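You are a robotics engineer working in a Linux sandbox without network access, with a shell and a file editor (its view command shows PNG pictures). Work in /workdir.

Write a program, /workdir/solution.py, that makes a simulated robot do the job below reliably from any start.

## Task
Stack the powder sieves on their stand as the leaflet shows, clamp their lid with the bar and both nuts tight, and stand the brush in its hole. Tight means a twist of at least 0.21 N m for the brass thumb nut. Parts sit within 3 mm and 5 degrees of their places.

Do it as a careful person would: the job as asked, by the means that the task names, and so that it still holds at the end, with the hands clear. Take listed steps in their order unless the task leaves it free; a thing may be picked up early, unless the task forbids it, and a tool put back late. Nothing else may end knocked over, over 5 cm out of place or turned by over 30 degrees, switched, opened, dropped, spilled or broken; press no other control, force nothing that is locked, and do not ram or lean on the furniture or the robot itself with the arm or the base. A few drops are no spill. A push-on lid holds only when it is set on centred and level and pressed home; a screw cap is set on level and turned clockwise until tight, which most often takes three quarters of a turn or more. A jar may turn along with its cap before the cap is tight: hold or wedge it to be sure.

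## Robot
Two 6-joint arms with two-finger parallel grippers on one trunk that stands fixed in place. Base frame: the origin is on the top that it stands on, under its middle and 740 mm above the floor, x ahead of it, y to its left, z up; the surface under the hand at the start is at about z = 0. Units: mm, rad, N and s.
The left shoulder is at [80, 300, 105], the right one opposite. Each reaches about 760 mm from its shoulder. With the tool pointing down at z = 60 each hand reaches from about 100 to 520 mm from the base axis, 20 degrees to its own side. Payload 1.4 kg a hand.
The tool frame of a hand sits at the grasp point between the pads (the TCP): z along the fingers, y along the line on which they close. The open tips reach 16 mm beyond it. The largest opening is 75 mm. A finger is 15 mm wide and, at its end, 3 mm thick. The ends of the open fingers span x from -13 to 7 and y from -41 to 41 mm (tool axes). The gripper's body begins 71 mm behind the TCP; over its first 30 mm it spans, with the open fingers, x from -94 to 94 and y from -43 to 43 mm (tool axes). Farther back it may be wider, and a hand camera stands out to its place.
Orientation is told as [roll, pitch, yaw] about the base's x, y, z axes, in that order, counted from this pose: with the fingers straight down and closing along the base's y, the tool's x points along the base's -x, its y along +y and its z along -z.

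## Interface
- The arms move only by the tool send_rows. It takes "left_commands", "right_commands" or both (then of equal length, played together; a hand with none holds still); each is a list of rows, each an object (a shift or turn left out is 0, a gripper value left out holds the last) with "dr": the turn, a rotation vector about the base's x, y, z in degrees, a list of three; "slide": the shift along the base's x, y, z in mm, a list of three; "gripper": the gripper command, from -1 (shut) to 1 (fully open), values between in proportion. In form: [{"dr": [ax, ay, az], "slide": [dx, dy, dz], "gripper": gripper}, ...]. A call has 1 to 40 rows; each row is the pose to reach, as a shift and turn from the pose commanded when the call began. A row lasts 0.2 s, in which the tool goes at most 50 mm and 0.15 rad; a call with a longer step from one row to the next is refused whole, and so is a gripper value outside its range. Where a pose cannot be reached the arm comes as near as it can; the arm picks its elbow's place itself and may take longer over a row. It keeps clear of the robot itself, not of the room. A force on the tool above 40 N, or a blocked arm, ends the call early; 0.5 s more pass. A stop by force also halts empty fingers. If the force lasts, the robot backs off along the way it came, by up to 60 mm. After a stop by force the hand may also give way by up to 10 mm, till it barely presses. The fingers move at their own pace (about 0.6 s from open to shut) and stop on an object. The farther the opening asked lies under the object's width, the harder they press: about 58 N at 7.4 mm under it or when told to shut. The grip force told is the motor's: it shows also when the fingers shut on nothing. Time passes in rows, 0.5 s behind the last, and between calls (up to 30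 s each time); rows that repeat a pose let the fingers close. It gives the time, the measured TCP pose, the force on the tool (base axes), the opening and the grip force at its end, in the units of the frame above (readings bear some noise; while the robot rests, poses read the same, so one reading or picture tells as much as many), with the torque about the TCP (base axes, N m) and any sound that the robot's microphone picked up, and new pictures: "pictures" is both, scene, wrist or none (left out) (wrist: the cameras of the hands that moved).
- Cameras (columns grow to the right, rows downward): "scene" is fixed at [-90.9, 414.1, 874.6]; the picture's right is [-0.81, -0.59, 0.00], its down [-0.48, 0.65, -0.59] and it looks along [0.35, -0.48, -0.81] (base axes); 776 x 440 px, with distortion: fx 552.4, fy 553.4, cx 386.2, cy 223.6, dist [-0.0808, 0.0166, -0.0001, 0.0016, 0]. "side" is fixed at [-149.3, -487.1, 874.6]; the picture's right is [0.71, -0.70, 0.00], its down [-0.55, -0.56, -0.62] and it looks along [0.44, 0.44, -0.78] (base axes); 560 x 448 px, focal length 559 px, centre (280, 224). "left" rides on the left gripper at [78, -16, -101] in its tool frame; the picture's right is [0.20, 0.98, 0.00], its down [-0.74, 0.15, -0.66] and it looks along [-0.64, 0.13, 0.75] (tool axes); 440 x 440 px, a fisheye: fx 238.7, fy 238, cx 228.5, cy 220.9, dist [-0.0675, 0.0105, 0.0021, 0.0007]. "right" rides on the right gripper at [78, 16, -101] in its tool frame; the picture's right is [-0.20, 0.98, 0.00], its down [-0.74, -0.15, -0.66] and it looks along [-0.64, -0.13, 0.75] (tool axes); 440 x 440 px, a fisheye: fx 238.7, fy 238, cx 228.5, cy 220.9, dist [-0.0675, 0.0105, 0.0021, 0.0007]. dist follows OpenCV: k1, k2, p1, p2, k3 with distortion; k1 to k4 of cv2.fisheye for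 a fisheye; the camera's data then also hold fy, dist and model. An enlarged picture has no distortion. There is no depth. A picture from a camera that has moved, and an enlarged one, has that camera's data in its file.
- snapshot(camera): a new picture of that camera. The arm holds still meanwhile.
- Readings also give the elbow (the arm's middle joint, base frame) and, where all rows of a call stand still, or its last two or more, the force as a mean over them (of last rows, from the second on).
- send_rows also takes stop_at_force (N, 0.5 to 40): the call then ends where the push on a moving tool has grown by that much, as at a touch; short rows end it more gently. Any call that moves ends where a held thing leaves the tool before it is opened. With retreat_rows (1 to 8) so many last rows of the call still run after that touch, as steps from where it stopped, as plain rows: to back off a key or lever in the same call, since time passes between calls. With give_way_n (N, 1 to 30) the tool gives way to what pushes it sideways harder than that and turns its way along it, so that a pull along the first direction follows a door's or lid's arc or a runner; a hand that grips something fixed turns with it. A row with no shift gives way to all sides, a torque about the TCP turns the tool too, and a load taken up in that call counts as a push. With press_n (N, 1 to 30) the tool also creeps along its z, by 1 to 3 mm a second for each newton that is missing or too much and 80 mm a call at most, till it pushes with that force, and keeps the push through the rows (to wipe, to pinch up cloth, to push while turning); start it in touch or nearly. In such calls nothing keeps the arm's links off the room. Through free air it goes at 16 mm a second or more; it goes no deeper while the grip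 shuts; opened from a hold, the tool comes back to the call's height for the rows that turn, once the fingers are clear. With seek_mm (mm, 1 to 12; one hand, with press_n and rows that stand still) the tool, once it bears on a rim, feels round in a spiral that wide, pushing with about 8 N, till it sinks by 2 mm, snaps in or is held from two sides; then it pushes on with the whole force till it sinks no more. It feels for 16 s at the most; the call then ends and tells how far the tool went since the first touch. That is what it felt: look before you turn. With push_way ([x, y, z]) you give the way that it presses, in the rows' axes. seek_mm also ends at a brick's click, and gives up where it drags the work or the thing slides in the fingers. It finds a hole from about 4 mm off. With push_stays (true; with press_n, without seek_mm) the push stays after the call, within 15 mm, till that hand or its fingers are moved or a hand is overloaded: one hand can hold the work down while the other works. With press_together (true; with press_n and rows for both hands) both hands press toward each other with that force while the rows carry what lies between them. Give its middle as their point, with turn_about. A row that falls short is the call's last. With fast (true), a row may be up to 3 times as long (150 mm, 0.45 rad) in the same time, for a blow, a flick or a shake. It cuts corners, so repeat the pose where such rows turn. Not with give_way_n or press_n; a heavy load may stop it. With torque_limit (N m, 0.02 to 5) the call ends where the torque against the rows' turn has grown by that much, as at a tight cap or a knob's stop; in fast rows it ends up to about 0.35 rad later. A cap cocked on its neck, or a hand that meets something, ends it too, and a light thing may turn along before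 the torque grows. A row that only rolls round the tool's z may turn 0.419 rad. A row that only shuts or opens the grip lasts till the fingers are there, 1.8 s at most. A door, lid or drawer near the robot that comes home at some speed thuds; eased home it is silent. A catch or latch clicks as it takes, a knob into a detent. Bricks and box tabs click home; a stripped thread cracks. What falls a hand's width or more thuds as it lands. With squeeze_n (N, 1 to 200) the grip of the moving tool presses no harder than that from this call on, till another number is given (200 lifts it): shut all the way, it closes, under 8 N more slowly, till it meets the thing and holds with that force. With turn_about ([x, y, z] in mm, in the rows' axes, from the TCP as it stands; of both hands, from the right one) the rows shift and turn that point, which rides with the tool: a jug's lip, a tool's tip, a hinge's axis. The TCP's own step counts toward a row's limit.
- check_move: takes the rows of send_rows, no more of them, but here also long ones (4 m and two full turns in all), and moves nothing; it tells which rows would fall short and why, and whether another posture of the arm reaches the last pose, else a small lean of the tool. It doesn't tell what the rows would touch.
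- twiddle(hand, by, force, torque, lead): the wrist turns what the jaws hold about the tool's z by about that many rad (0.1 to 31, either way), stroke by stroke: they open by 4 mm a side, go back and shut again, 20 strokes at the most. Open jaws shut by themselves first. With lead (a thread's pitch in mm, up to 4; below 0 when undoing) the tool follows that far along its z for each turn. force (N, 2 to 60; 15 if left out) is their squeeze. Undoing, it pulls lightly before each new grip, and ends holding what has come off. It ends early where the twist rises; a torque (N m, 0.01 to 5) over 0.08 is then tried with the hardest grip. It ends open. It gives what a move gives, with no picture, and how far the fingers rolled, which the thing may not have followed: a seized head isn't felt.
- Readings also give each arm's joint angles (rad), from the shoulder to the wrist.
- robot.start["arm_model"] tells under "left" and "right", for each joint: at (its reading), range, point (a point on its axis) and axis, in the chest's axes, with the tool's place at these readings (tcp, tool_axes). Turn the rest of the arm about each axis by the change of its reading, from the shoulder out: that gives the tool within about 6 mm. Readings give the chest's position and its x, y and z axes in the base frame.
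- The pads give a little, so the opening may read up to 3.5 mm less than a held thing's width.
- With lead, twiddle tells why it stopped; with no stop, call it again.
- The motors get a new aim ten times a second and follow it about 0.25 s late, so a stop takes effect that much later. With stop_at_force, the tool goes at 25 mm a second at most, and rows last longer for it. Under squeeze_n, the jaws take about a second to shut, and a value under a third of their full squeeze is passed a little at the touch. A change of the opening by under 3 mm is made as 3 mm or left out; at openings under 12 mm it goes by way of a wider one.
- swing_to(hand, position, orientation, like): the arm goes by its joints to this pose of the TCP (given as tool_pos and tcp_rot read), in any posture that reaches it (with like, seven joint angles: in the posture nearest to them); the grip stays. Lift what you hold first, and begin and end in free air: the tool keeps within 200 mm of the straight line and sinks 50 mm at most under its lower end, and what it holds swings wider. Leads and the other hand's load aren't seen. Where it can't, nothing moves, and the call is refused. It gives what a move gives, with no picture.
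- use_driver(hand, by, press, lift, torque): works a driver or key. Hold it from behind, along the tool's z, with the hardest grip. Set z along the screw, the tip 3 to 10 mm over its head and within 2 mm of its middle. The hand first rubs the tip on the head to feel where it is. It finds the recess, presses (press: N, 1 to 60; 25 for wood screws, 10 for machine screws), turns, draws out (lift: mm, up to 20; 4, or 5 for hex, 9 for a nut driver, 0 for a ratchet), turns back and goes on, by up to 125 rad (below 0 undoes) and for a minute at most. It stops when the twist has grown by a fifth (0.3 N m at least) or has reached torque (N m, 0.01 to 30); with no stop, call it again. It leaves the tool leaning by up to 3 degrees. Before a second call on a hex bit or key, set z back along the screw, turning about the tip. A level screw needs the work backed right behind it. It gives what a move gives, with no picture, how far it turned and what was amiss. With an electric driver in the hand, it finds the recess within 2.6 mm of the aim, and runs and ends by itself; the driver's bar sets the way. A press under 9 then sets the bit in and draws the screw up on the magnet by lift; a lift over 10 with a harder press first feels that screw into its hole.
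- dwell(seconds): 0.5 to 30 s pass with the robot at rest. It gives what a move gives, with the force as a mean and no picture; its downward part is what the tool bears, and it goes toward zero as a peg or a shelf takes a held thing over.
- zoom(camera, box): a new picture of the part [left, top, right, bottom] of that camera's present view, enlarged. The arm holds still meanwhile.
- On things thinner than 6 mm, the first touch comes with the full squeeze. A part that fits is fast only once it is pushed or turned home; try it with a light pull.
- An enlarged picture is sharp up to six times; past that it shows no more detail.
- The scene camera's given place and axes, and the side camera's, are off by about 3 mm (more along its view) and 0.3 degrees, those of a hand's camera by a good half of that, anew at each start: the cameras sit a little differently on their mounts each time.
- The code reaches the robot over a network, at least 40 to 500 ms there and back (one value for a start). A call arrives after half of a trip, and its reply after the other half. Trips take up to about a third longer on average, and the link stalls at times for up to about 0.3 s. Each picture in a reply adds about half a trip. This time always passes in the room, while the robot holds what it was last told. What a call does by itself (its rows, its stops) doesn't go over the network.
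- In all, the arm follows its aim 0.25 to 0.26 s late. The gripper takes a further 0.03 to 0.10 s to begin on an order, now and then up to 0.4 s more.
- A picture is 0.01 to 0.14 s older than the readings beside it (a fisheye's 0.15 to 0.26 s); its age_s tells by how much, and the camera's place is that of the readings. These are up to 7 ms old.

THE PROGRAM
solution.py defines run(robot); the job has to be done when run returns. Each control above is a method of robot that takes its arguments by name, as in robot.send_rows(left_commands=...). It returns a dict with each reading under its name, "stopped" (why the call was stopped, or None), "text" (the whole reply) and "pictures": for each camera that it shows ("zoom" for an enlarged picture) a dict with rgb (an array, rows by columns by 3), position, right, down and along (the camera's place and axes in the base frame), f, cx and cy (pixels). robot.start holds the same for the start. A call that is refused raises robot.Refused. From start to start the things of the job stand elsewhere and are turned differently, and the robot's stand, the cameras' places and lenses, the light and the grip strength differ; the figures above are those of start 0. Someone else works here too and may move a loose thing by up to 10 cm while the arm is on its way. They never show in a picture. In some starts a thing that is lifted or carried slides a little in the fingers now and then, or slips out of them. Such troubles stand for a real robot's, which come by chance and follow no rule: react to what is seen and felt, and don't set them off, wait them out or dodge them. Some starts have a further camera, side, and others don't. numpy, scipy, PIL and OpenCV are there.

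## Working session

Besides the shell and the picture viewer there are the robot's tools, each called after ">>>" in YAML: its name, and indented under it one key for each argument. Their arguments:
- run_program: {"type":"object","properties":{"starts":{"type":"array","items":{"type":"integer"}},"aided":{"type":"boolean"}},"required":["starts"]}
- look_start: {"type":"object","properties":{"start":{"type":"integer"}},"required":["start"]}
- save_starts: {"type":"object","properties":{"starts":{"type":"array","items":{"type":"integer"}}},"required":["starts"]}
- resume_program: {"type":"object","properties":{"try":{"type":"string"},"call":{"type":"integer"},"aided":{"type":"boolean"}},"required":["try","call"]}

Start 0 reads:
clock: 0.0
left_tool_pos: [399.4, 296.2, 130.0]
left_tcp_rot: [-0.01, -0.007, 0.007]
left_contact_force: [-0.6, -0.7, 0.0]
left_moment: [-0.01, 0.0, -0.01]
left_finger_gap: 75.0
left_grasp_force: 0.1
left_joint angles: [0.005, 0.433, 0.0, 1.276, 1.426, 1.56, 0.012]
left_elbow: [191.1, 299.0, 345.1]
right_tool_pos: [399.5, -296.6, 130.9]
right_tcp_rot: [0.007, -0.007, -0.009]
right_contact_force: [-0.7, 0.0, -0.7]
right_moment: [0.0, -0.02, -0.02]
right_finger_gap: 75.0
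right_grasp_force: 0.1
right_joint angles: [0.005, 0.435, 0.0, 1.269, 1.431, 1.564, 0.014]
right_elbow: [190.9, -299.2, 343.9]
chest position: [0.0, -0.1, 104.9]
chest axes: [[1.0, 0.0, 0.0], [0.0, 1.0, 0.0], [0.0, 0.0, 1.0]]
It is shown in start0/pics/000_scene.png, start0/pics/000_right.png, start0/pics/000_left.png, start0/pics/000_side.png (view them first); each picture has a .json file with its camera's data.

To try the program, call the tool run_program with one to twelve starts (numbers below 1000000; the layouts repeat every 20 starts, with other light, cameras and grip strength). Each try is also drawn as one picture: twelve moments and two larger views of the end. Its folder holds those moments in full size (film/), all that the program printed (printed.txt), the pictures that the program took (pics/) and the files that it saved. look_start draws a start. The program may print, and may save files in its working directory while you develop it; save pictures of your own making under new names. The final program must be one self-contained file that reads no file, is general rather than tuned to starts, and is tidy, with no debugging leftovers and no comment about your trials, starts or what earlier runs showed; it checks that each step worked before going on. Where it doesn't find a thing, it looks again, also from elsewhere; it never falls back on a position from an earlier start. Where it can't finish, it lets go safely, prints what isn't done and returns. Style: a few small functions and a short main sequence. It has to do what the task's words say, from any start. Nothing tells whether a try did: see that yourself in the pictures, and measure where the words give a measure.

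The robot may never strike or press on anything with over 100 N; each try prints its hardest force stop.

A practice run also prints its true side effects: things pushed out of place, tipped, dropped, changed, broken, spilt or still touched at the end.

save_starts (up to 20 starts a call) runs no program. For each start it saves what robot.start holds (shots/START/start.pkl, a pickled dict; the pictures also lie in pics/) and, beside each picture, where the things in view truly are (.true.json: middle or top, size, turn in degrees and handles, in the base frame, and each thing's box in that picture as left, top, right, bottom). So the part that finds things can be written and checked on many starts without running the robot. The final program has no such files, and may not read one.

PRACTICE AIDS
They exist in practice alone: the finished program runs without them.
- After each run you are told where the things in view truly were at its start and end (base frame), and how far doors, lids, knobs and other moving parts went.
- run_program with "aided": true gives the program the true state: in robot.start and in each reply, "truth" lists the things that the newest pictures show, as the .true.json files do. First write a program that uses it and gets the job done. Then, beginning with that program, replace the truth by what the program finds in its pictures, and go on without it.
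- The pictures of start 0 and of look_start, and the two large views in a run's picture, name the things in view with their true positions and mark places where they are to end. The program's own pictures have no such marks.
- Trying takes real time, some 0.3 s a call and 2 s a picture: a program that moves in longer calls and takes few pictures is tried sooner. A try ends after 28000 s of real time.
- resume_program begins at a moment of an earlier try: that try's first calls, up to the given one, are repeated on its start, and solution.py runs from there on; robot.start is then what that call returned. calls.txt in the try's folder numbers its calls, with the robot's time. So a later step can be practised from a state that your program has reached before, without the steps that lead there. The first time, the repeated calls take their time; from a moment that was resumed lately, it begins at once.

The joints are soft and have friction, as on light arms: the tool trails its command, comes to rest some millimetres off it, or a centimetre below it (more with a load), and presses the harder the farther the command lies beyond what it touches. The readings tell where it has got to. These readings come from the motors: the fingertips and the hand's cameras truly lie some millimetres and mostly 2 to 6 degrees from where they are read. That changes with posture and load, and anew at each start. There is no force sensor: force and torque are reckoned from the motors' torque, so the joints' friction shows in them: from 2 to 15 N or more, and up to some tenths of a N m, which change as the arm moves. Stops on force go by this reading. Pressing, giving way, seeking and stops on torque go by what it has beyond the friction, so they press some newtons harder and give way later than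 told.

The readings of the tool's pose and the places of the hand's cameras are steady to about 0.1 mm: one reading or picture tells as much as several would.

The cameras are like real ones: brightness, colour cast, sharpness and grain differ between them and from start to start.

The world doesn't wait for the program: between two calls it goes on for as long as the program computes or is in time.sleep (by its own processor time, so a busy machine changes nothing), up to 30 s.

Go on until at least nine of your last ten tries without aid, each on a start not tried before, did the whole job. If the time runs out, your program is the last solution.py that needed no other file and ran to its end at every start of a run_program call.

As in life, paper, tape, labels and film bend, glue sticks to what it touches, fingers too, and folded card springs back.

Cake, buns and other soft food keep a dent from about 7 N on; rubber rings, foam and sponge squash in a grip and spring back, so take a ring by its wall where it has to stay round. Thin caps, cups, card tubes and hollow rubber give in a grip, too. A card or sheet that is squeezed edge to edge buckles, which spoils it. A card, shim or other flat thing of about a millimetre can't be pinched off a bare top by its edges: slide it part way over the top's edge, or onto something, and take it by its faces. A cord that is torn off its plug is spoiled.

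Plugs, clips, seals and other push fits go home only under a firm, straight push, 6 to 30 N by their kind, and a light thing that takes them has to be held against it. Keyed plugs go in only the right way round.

```bash
cd /workdir; ls -laR . | head -50; cat start0/pics/*.json; nproc; free -g; python3 -c "import cv2, scipy, numpy; print(cv2.__version__, scipy.__version__, numpy.__version__)"
```

```text
.:
total 16
drwxr-xr-x  4 agent agent 4096 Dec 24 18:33 .
drwxr-xr-x 22 root  root  4096 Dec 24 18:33 ..
drwxr-xr-x  2 agent agent 4096 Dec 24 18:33 pics
drwxr-xr-x  3 agent agent 4096 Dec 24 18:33 start0

./pics:
total 8
drwxr-xr-x 2 agent agent 4096 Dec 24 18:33 .
drwxr-xr-x 4 agent agent 4096 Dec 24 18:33 ..

./start0:
total 12
drwxr-xr-x 3 agent agent 4096 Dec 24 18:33 .
drwxr-xr-x 4 agent agent 4096 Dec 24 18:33 ..
drwxr-xr-x 2 agent agent 4096 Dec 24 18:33 pics

./start0/pics:
total 1432
drwxr-xr-x 2 agent agent   4096 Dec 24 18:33 .
drwxr-xr-x 3 agent agent   4096 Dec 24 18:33 ..
-rw-r--r-- 1 agent agent    272 Jan  1  1970 000_left.json
-rw-r--r-- 1 agent agent 248793 Jan  1  1970 000_left.png
-rw-r--r-- 1 agent agent    273 Jan  1  1970 000_right.json
-rw-r--r-- 1 agent agent 265016 Jan  1  1970 000_right.png
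-rw-r--r-- 1 agent agent    272 Jan  1  1970 000_scene.json
-rw-r--r-- 1 agent agent 537231 Jan  1  1970 000_scene.png
-rw-r--r-- 1 agent agent    195 Jan  1  1970 000_side.json
-rw-r--r-- 1 agent agent 383484 Jan  1  1970 000_side.png
{"position": [322.5, 280.6, 231.2], "right": [-0.2099, 0.9777, -0.0126], "down": [0.7331, 0.1659, 0.6596], "along": [0.6469, 0.1292, -0.7515], "f": 238.7, "cx": 228.5, "cy": 220.9, "fy": 238.0, "dist": [-0.0675, 0.0105, 0.0021, 0.0007], "model": "fisheye", "age_s": 0.169}{"position": [321.6, -281.1, 230.8], "right": [0.2122, 0.9772, 0.0069], "down": [0.7326, -0.1637, 0.6607], "along": [0.6467, -0.1351, -0.7507], "f": 238.7, "cx": 228.5, "cy": 220.9, "fy": 238.0, "dist": [-0.0675, 0.0105, 0.0021, 0.0007], "model": "fisheye", "age_s": 0.189}{"position": [-90.9, 414.1, 874.6], "right": [-0.8071, -0.5904, 0.0], "down": [-0.4762, 0.651, -0.5911], "along": [0.349, -0.477, -0.8066], "f": 552.4, "cx": 386.2, "cy": 223.6, "fy": 553.4, "dist": [-0.0808, 0.0166, -0.0001, 0.0016, 0], "model": "radial", "age_s": 0.014}{"position": [-149.3, -487.1, 874.6], "right": [0.7096, -0.7046, 0.0], "down": [-0.5528, -0.5568, -0.62], "along": [0.4368, 0.4399, -0.7846], "f": 558.8, "cx": 280.0, "cy": 224.0, "age_s": 0.037}2
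               total        used        free      shared  buff/cache   available
Mem:               3           0           3           0           0           3
Swap:              0           0           0
4.12.0 1.16.1 2.3.5
```

View /workdir/start0/pics/000_scene.png

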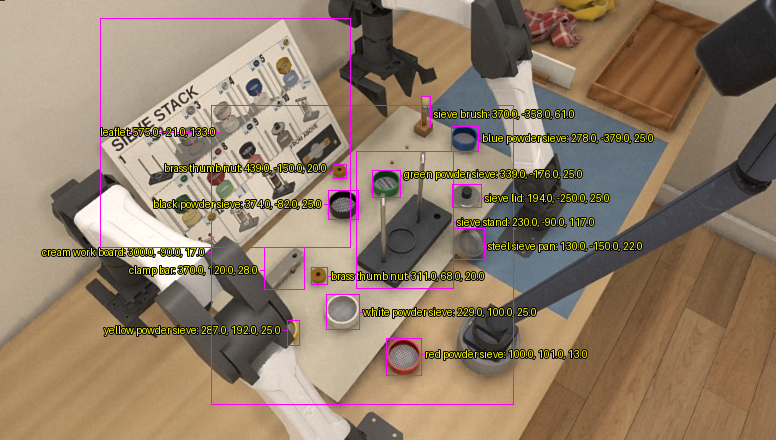

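View /workdir/start0/pics/000_right.png

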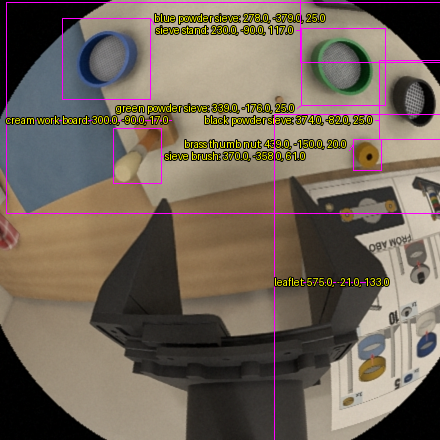

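View /workdir/start0/pics/000_left.png

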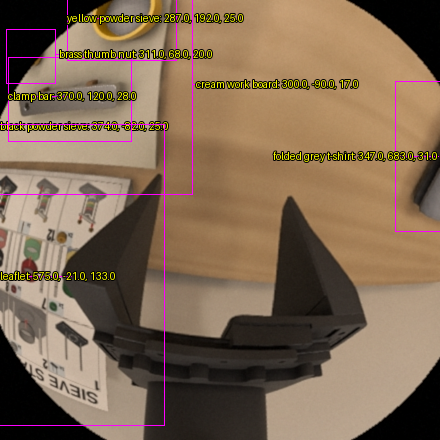

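View /workdir/start0/pics/000_side.png

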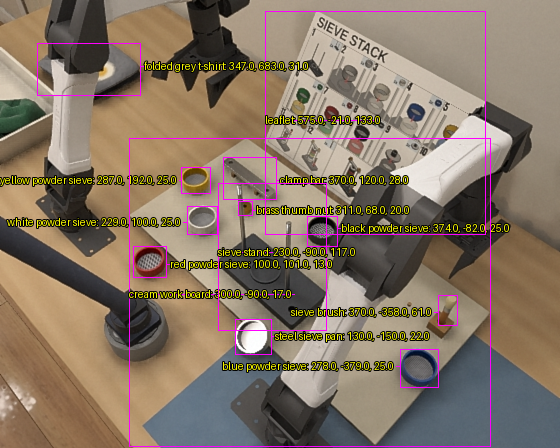

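>>> save_starts:
  starts: [0,1,2,3,4,5,6,7,8,9,10,11,12,13,14,15,16,17,18,19]

```text
shots/0: start.pkl, pics/000_scene.true.json, pics/000_right.true.json, pics/000_left.true.json, pics/000_side.true.json
shots/1: start.pkl, pics/000_scene.true.json, pics/000_right.true.json, pics/000_left.true.json, pics/000_side.true.json
shots/2: start.pkl, pics/000_scene.true.json, pics/000_right.true.json, pics/000_left.true.json, pics/000_side.true.json
shots/3: start.pkl, pics/000_scene.true.json, pics/000_right.true.json, pics/000_left.true.json, pics/000_side.true.json
shots/4: start.pkl, pics/000_scene.true.json, pics/000_right.true.json, pics/000_left.true.json, pics/000_side.true.json
shots/5: start.pkl, pics/000_scene.true.json, pics/000_right.true.json, pics/000_left.true.json, pics/000_side.true.json
shots/6: start.pkl, pics/000_scene.true.json, pics/000_right.true.json, pics/000_left.true.json, pics/000_side.true.json
shots/7: start.pkl, pics/000_scene.true.json, pics/000_right.true.json, pics/000_left.true.json, pics/000_side.true.json
shots/8: start.pkl, pics/000_scene.true.json, pics/000_right.true.json, pics/000_left.true.json, pics/000_side.true.json
shots/9: start.pkl, pics/000_scene.true.json, pics/000_right.true.json, pics/000_left.true.json, pics/000_side.true.json
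shots/10: start.pkl, pics/000_scene.true.json, pics/000_right.true.json, pics/000_left.true.json, pics/000_side.true.json
shots/11: start.pkl, pics/000_scene.true.json, pics/000_right.true.json, pics/000_left.true.json, pics/000_side.true.json
shots/12: start.pkl, pics/000_scene.true.json, pics/000_right.true.json, pics/000_left.true.json, pics/000_side.true.json
shots/13: start.pkl, pics/000_scene.true.json, pics/000_right.true.json, pics/000_left.true.json, pics/000_side.true.json
shots/14: start.pkl, pics/000_scene.true.json, pics/000_right.true.json, pics/000_left.true.json, pics/000_side.true.json
shots/15: start.pkl, pics/000_scene.true.json, pics/000_right.true.json, pics/000_left.true.json, pics/000_side.true.json
shots/16: start.pkl, pics/000_scene.true.json, pics/000_right.true.json, pics/000_left.true.json, pics/000_side.true.json
shots/17: start.pkl, pics/000_scene.true.json, pics/000_right.true.json, pics/000_left.true.json, pics/000_side.true.json
shots/18: start.pkl, pics/000_scene.true.json, pics/000_right.true.json, pics/000_left.true.json, pics/000_side.true.json
shots/19: start.pkl, pics/000_scene.true.json, pics/000_right.true.json, pics/000_left.true.json, pics/000_side.true.json
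```

```bash
cd /workdir; ls shots/0 shots/0/pics; cat shots/0/pics/000_scene.true.json; echo; python3 -c "
import pickle
s=pickle.load(open('shots/0/start.pkl','rb'))
for k,v in s.items():
    if k=='pictures':
        for c,p in v.items(): print(c,{a:(b if a!='rgb' else b.shape) for a,b in p.items()})
    else: print(k,':',v)
"
```

```text
shots/0:
pics
start.pkl

shots/0/pics:
000_left.json
000_left.png
000_left.true.json
000_right.json
000_right.png
000_right.true.json
000_scene.json
000_scene.png
000_scene.true.json
000_side.json
000_side.png
000_side.true.json
{"time_s": 0.0, "things": [{"name": "steel sieve pan", "centre": [130.0, -150.0, 22.0], "size": [56.0, 56.0, 26.0], "yaw": -162.0, "tilt": 26, "foot_top_z": [-5.0, 48.0], "box": [453, 228, 484, 259]}, {"name": "white powder sieve", "centre": [229.0, 100.0, 25.0], "size": [56.0, 56.0, 26.0], "yaw": 172.0, "tilt": 0, "foot_top_z": [12.0, 38.0], "box": [326, 294, 359, 329]}, {"name": "blue powder sieve", "centre": [278.0, -379.0, 25.0], "size": [56.0, 56.0, 26.0], "yaw": 90.0, "tilt": 0, "foot_top_z": [12.0, 38.0], "box": [451, 126, 478, 151]}, {"name": "yellow powder sieve", "centre": [287.0, 192.0, 25.0], "size": [56.0, 56.0, 26.0], "yaw": -170.0, "tilt": 0, "foot_top_z": [12.0, 38.0], "box": [287, 320, 299, 345]}, {"name": "green powder sieve", "centre": [339.0, -176.0, 25.0], "size": [56.0, 56.0, 26.0], "yaw": -152.0, "tilt": 0, "foot_top_z": [12.0, 38.0], "box": [372, 170, 400, 197]}, {"name": "red powder sieve", "centre": [100.0, 101.0, 13.0], "size": [56.0, 56.0, 26.0], "yaw": -30.0, "tilt": 0, "foot_top_z": [0.0, 26.0], "box": [386, 338, 421, 375]}, {"name": "black powder sieve", "centre": [374.0, -82.0, 25.0], "size": [56.0, 56.0, 26.0], "yaw": -14.0, "tilt": 0, "foot_top_z": [12.0, 38.0], "box": [328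, 190, 358, 219]}, {"name": "sieve lid", "centre": [194.0, -250.0, 25.0], "size": [56.0, 56.0, 26.0], "yaw": -158.0, "tilt": 0, "foot_top_z": [12.0, 38.0], "box": [452, 184, 481, 207]}, {"name": "clamp bar", "centre": [370.0, 120.0, 28.0], "size": [140.0, 24.0, 8.0], "yaw": -90.0, "tilt": 0, "foot_top_z": [24.0, 32.0], "box": [264, 247, 304, 289]}, {"name": "sieve brush", "centre": [370.0, -358.0, 61.0], "size": [17.0, 17.0, 97.0], "yaw": -90.0, "tilt": 0, "foot_top_z": [12.0, 109.0], "box": [421, 96, 430, 127]}, {"name": "brass thumb nut", "centre": [311.0, 68.0, 20.0], "size": [28.0, 28.0, 16.0], "yaw": -143.0, "tilt": 0, "foot_top_z": [12.0, 28.0], "box": [311, 267, 327, 284]}, {"name": "brass thumb nut", "centre": [439.0, -150.0, 20.0], "size": [28.0, 28.0, 16.0], "yaw": -116.0, "tilt": 0, "foot_top_z": [12.0, 28.0], "box": [333, 164, 346, 178]}, {"name": "cream work board", "centre": [300.0, -90.0, 17.0], "size": [630.0, 320.0, 34.0], "yaw": -90.0, "tilt": 0, "foot_top_z": [0.0, 34.0], "box": [211, 105, 513, 404]}, {"name": "sieve stand", "centre": [230.0, -90.0, 117.0], "size": [190.0, 90.0, 211.0], "yaw": -90.0, "tilt": 0, "foot_top_z": [12.0, 223.0], "box": [356, 151, 453, 288]}, {"name": "leaflet", "centre": [575.0, -21.0, 133.0], "size": [420.0, 193.0, 265.0], "yaw": -91.0, "tilt": 0, "foot_top_z": [0.0, 265.0], "box": [100, 18, 350, 247]}, {"name": "folded grey t-shirt", "centre": [347.0, 683.0, 31.0], "size": [189.0, 229.0, 21.0], "yaw": 1.0, "tilt": 0, "foot_top_z": [21.0, 42.0]}]}
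stopped : None
text : clock: 0.0
left_tool_pos: [399.4, 296.2, 130.0]
left_tcp_rot: [-0.01, -0.007, 0.007]
left_contact_force: [-0.6, -0.7, 0.0]
left_moment: [-0.01, 0.0, -0.01]
left_finger_gap: 75.0
left_grasp_force: 0.1
left_joint angles: [0.005, 0.433, 0.0, 1.276, 1.426, 1.56, 0.012]
left_elbow: [191.1, 299.0, 345.1]
right_tool_pos: [399.5, -296.6, 130.9]
right_tcp_rot: [0.007, -0.007, -0.009]
right_contact_force: [-0.7, 0.0, -0.7]
right_moment: [0.0, -0.02, -0.02]
right_finger_gap: 75.0
right_grasp_force: 0.1
right_joint angles: [0.005, 0.435, 0.0, 1.269, 1.431, 1.564, 0.014]
right_elbow: [190.9, -299.2, 343.9]
chest position: [0.0, -0.1, 104.9]
chest axes: [[1.0, 0.0, 0.0], [0.0, 1.0, 0.0], [0.0, 0.0, 1.0]]
clock : 0.0
left_tool_pos : [399.4, 296.2, 130.0]
left_tcp_rot : [-0.01, -0.007, 0.007]
left_contact_force : [-0.6, -0.7, 0.0]
left_moment : [-0.01, 0.0, -0.01]
left_finger_gap : 75.0
left_grasp_force : 0.1
left_joint angles : [0.005, 0.433, 0.0, 1.276, 1.426, 1.56, 0.012]
left_elbow : [191.1, 299.0, 345.1]
right_tool_pos : [399.5, -296.6, 130.9]
right_tcp_rot : [0.007, -0.007, -0.009]
right_contact_force : [-0.7, 0.0, -0.7]
right_moment : [0.0, -0.02, -0.02]
right_finger_gap : 75.0
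right_grasp_force : 0.1
right_joint angles : [0.005, 0.435, 0.0, 1.269, 1.431, 1.564, 0.014]
right_elbow : [190.9, -299.2, 343.9]
chest position : [0.0, -0.1, 104.9]
chest axes : [[1.0, 0.0, 0.0], [0.0, 1.0, 0.0], [0.0, 0.0, 1.0]]
scene {'position': array([-90.9, 414.1, 874.6]), 'right': array([-0.8071, -0.5904,  0.    ]), 'down': array([-0.4762,  0.651 , -0.5911]), 'along': array([ 0.349 , -0.477 , -0.8066]), 'f': 552.4, 'cx': 386.2, 'cy': 223.6, 'fy': 553.4, 'dist': array([-0.0808,  0.0166, -0.0001,  0.0016,  0.    ]), 'model': 'radial', 'age_s': 0.014, 'rgb': (440, 776, 3)}
right {'position': array([ 321.6, -281.1,  230.8]), 'right': array([0.2122, 0.9772, 0.0069]), 'down': array([ 0.7326, -0.1637,  0.6607]), 'along': array([ 0.6467, -0.1351, -0.7507]), 'f': 238.7, 'cx': 228.5, 'cy': 220.9, 'fy': 238.0, 'dist': array([-0.0675,  0.0105,  0.0021,  0.0007]), 'model': 'fisheye', 'age_s': 0.189, 'rgb': (440, 440, 3)}
left {'position': array([322.5, 280.6, 231.2]), 'right': array([-0.2099,  0.9777, -0.0126]), 'down': array([0.7331, 0.1659, 0.6596]), 'along': array([ 0.6469,  0.1292, -0.7515]), 'f': 238.7, 'cx': 228.5, 'cy': 220.9, 'fy': 238.0, 'dist': array([-0.0675,  0.0105,  0.0021,  0.0007]), 'model': 'fisheye', 'age_s': 0.169, 'rgb': (440, 440, 3)}
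side {'position': array([-149.3, -487.1,  874.6]), 'right': array([ 0.7096, -0.7046,  0.    ]), 'down': array([-0.5528, -0.5568, -0.62  ]), 'along': array([ 0.4368,  0.4399, -0.7846]), 'f': 558.8, 'cx': 280.0, 'cy': 224.0, 'age_s': 0.037, 'rgb': (448, 560, 3)}
arm_model : {'left': {'at': [0.00471, 0.43337, 0.0, 1.27496, 1.42646, 1.56085, 0.01239], 'range': [[-2.58309, 3.01942], [-1.53589, 2.05949], [0.0, 0.0], [0.03491, 3.05433], [-1.53589, 1.53589], [0.03491, 3.10669], [-2.05949, 2.05949]], 'point': [[60.0, 300.0, -40.9], [80.0, 299.9, 0.0], [80.0, 299.9, 0.0], [190.9, 299.4, 239.6], [441.8, 298.2, 265.4], [481.8, 298.0, 191.7], [442.5, 297.8, 156.2]], 'axis': [[0.0, 0.0, -1.0], [0.0048, 1.0, 0.0], [0.0, 0.0, 0.0], [0.0048, 1.0, 0.0], [0.0048, 1.0, 0.0], [1.0, -0.0048, 0.0068], [-0.0067, 0.01, 0.9999]], 'slides': [False, False, False, False, False, False, False], 'tcp': [399.4, 296.2, 24.9], 'tool_axes': [[-1.0, -0.0076, -0.0066], [-0.0075, 0.9999, -0.0101], [0.0067, -0.01, -0.9999]]}, 'right': {'at': [0.00454, 0.43459, 0.0, 1.26973, 1.4303, 1.56382, 0.01326], 'range': [[-2.58309, 3.01942], [-1.53589, 2.05949], [0.0, 0.0], [0.03491, 3.05433], [-1.53589, 1.53589], [0.03491, 3.10669], [-2.05949, 2.05949]], 'point': [[60.0, -300.0, -40.9], [80.0, -299.9, 0.0], [80.0, -299.9, 0.0], [191.2, -299.4, 239.5], [442.0, -298.2, 266.3], [482.0, -298.1, 192.6], [442.7, -298.0, 157.0]], 'axis': [[0.0, 0.0, 1.0], [-0.0046, 1.0, 0.0], [0.0, 0.0, 0.0], [-0.0046, 1.0, 0.0], [-0.0046, 1.0, 0.0], [-1.0, -0.0046, -0.0069], [0.0069, 0.0071, -1.0]], 'slides': [False, False, False, False, False, False, False], 'tcp': [399.6, -296.7, 25.8], 'tool_axes': [[-0.9999, 0.0087, -0.0068], [0.0086, 0.9999, 0.0071], [0.0069, 0.0071, -1.0]]}}
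```

```bash
cd /workdir; mkdir -p v; python3 -c "
import cv2,numpy as np
for g in range(0,20,6):
    ims=[cv2.imread(f'shots/{i}/pics/000_scene.png') for i in range(g,min(g+6,20))]
    print([i.shape for i in ims])
    ims=[cv2.resize(i,(776,440)) for i in ims]
    while len(ims)<6: ims.append(ims[0]*0)
    cv2.imwrite(f'v/m{g}.png',np.vstack([np.hstack(ims[k:k+2]) for k in (0,2,4)]))
"
```

```text
[(440, 776, 3), (440, 776, 3), (440, 776, 3), (440, 776, 3), (440, 776, 3), (440, 776, 3)]
[(440, 776, 3), (440, 776, 3), (440, 776, 3), (440, 776, 3), (440, 776, 3), (440, 776, 3)]
[(440, 776, 3), (440, 776, 3), (440, 776, 3), (440, 776, 3), (440, 776, 3), (440, 776, 3)]
[(440, 776, 3), (440, 776, 3)]
```

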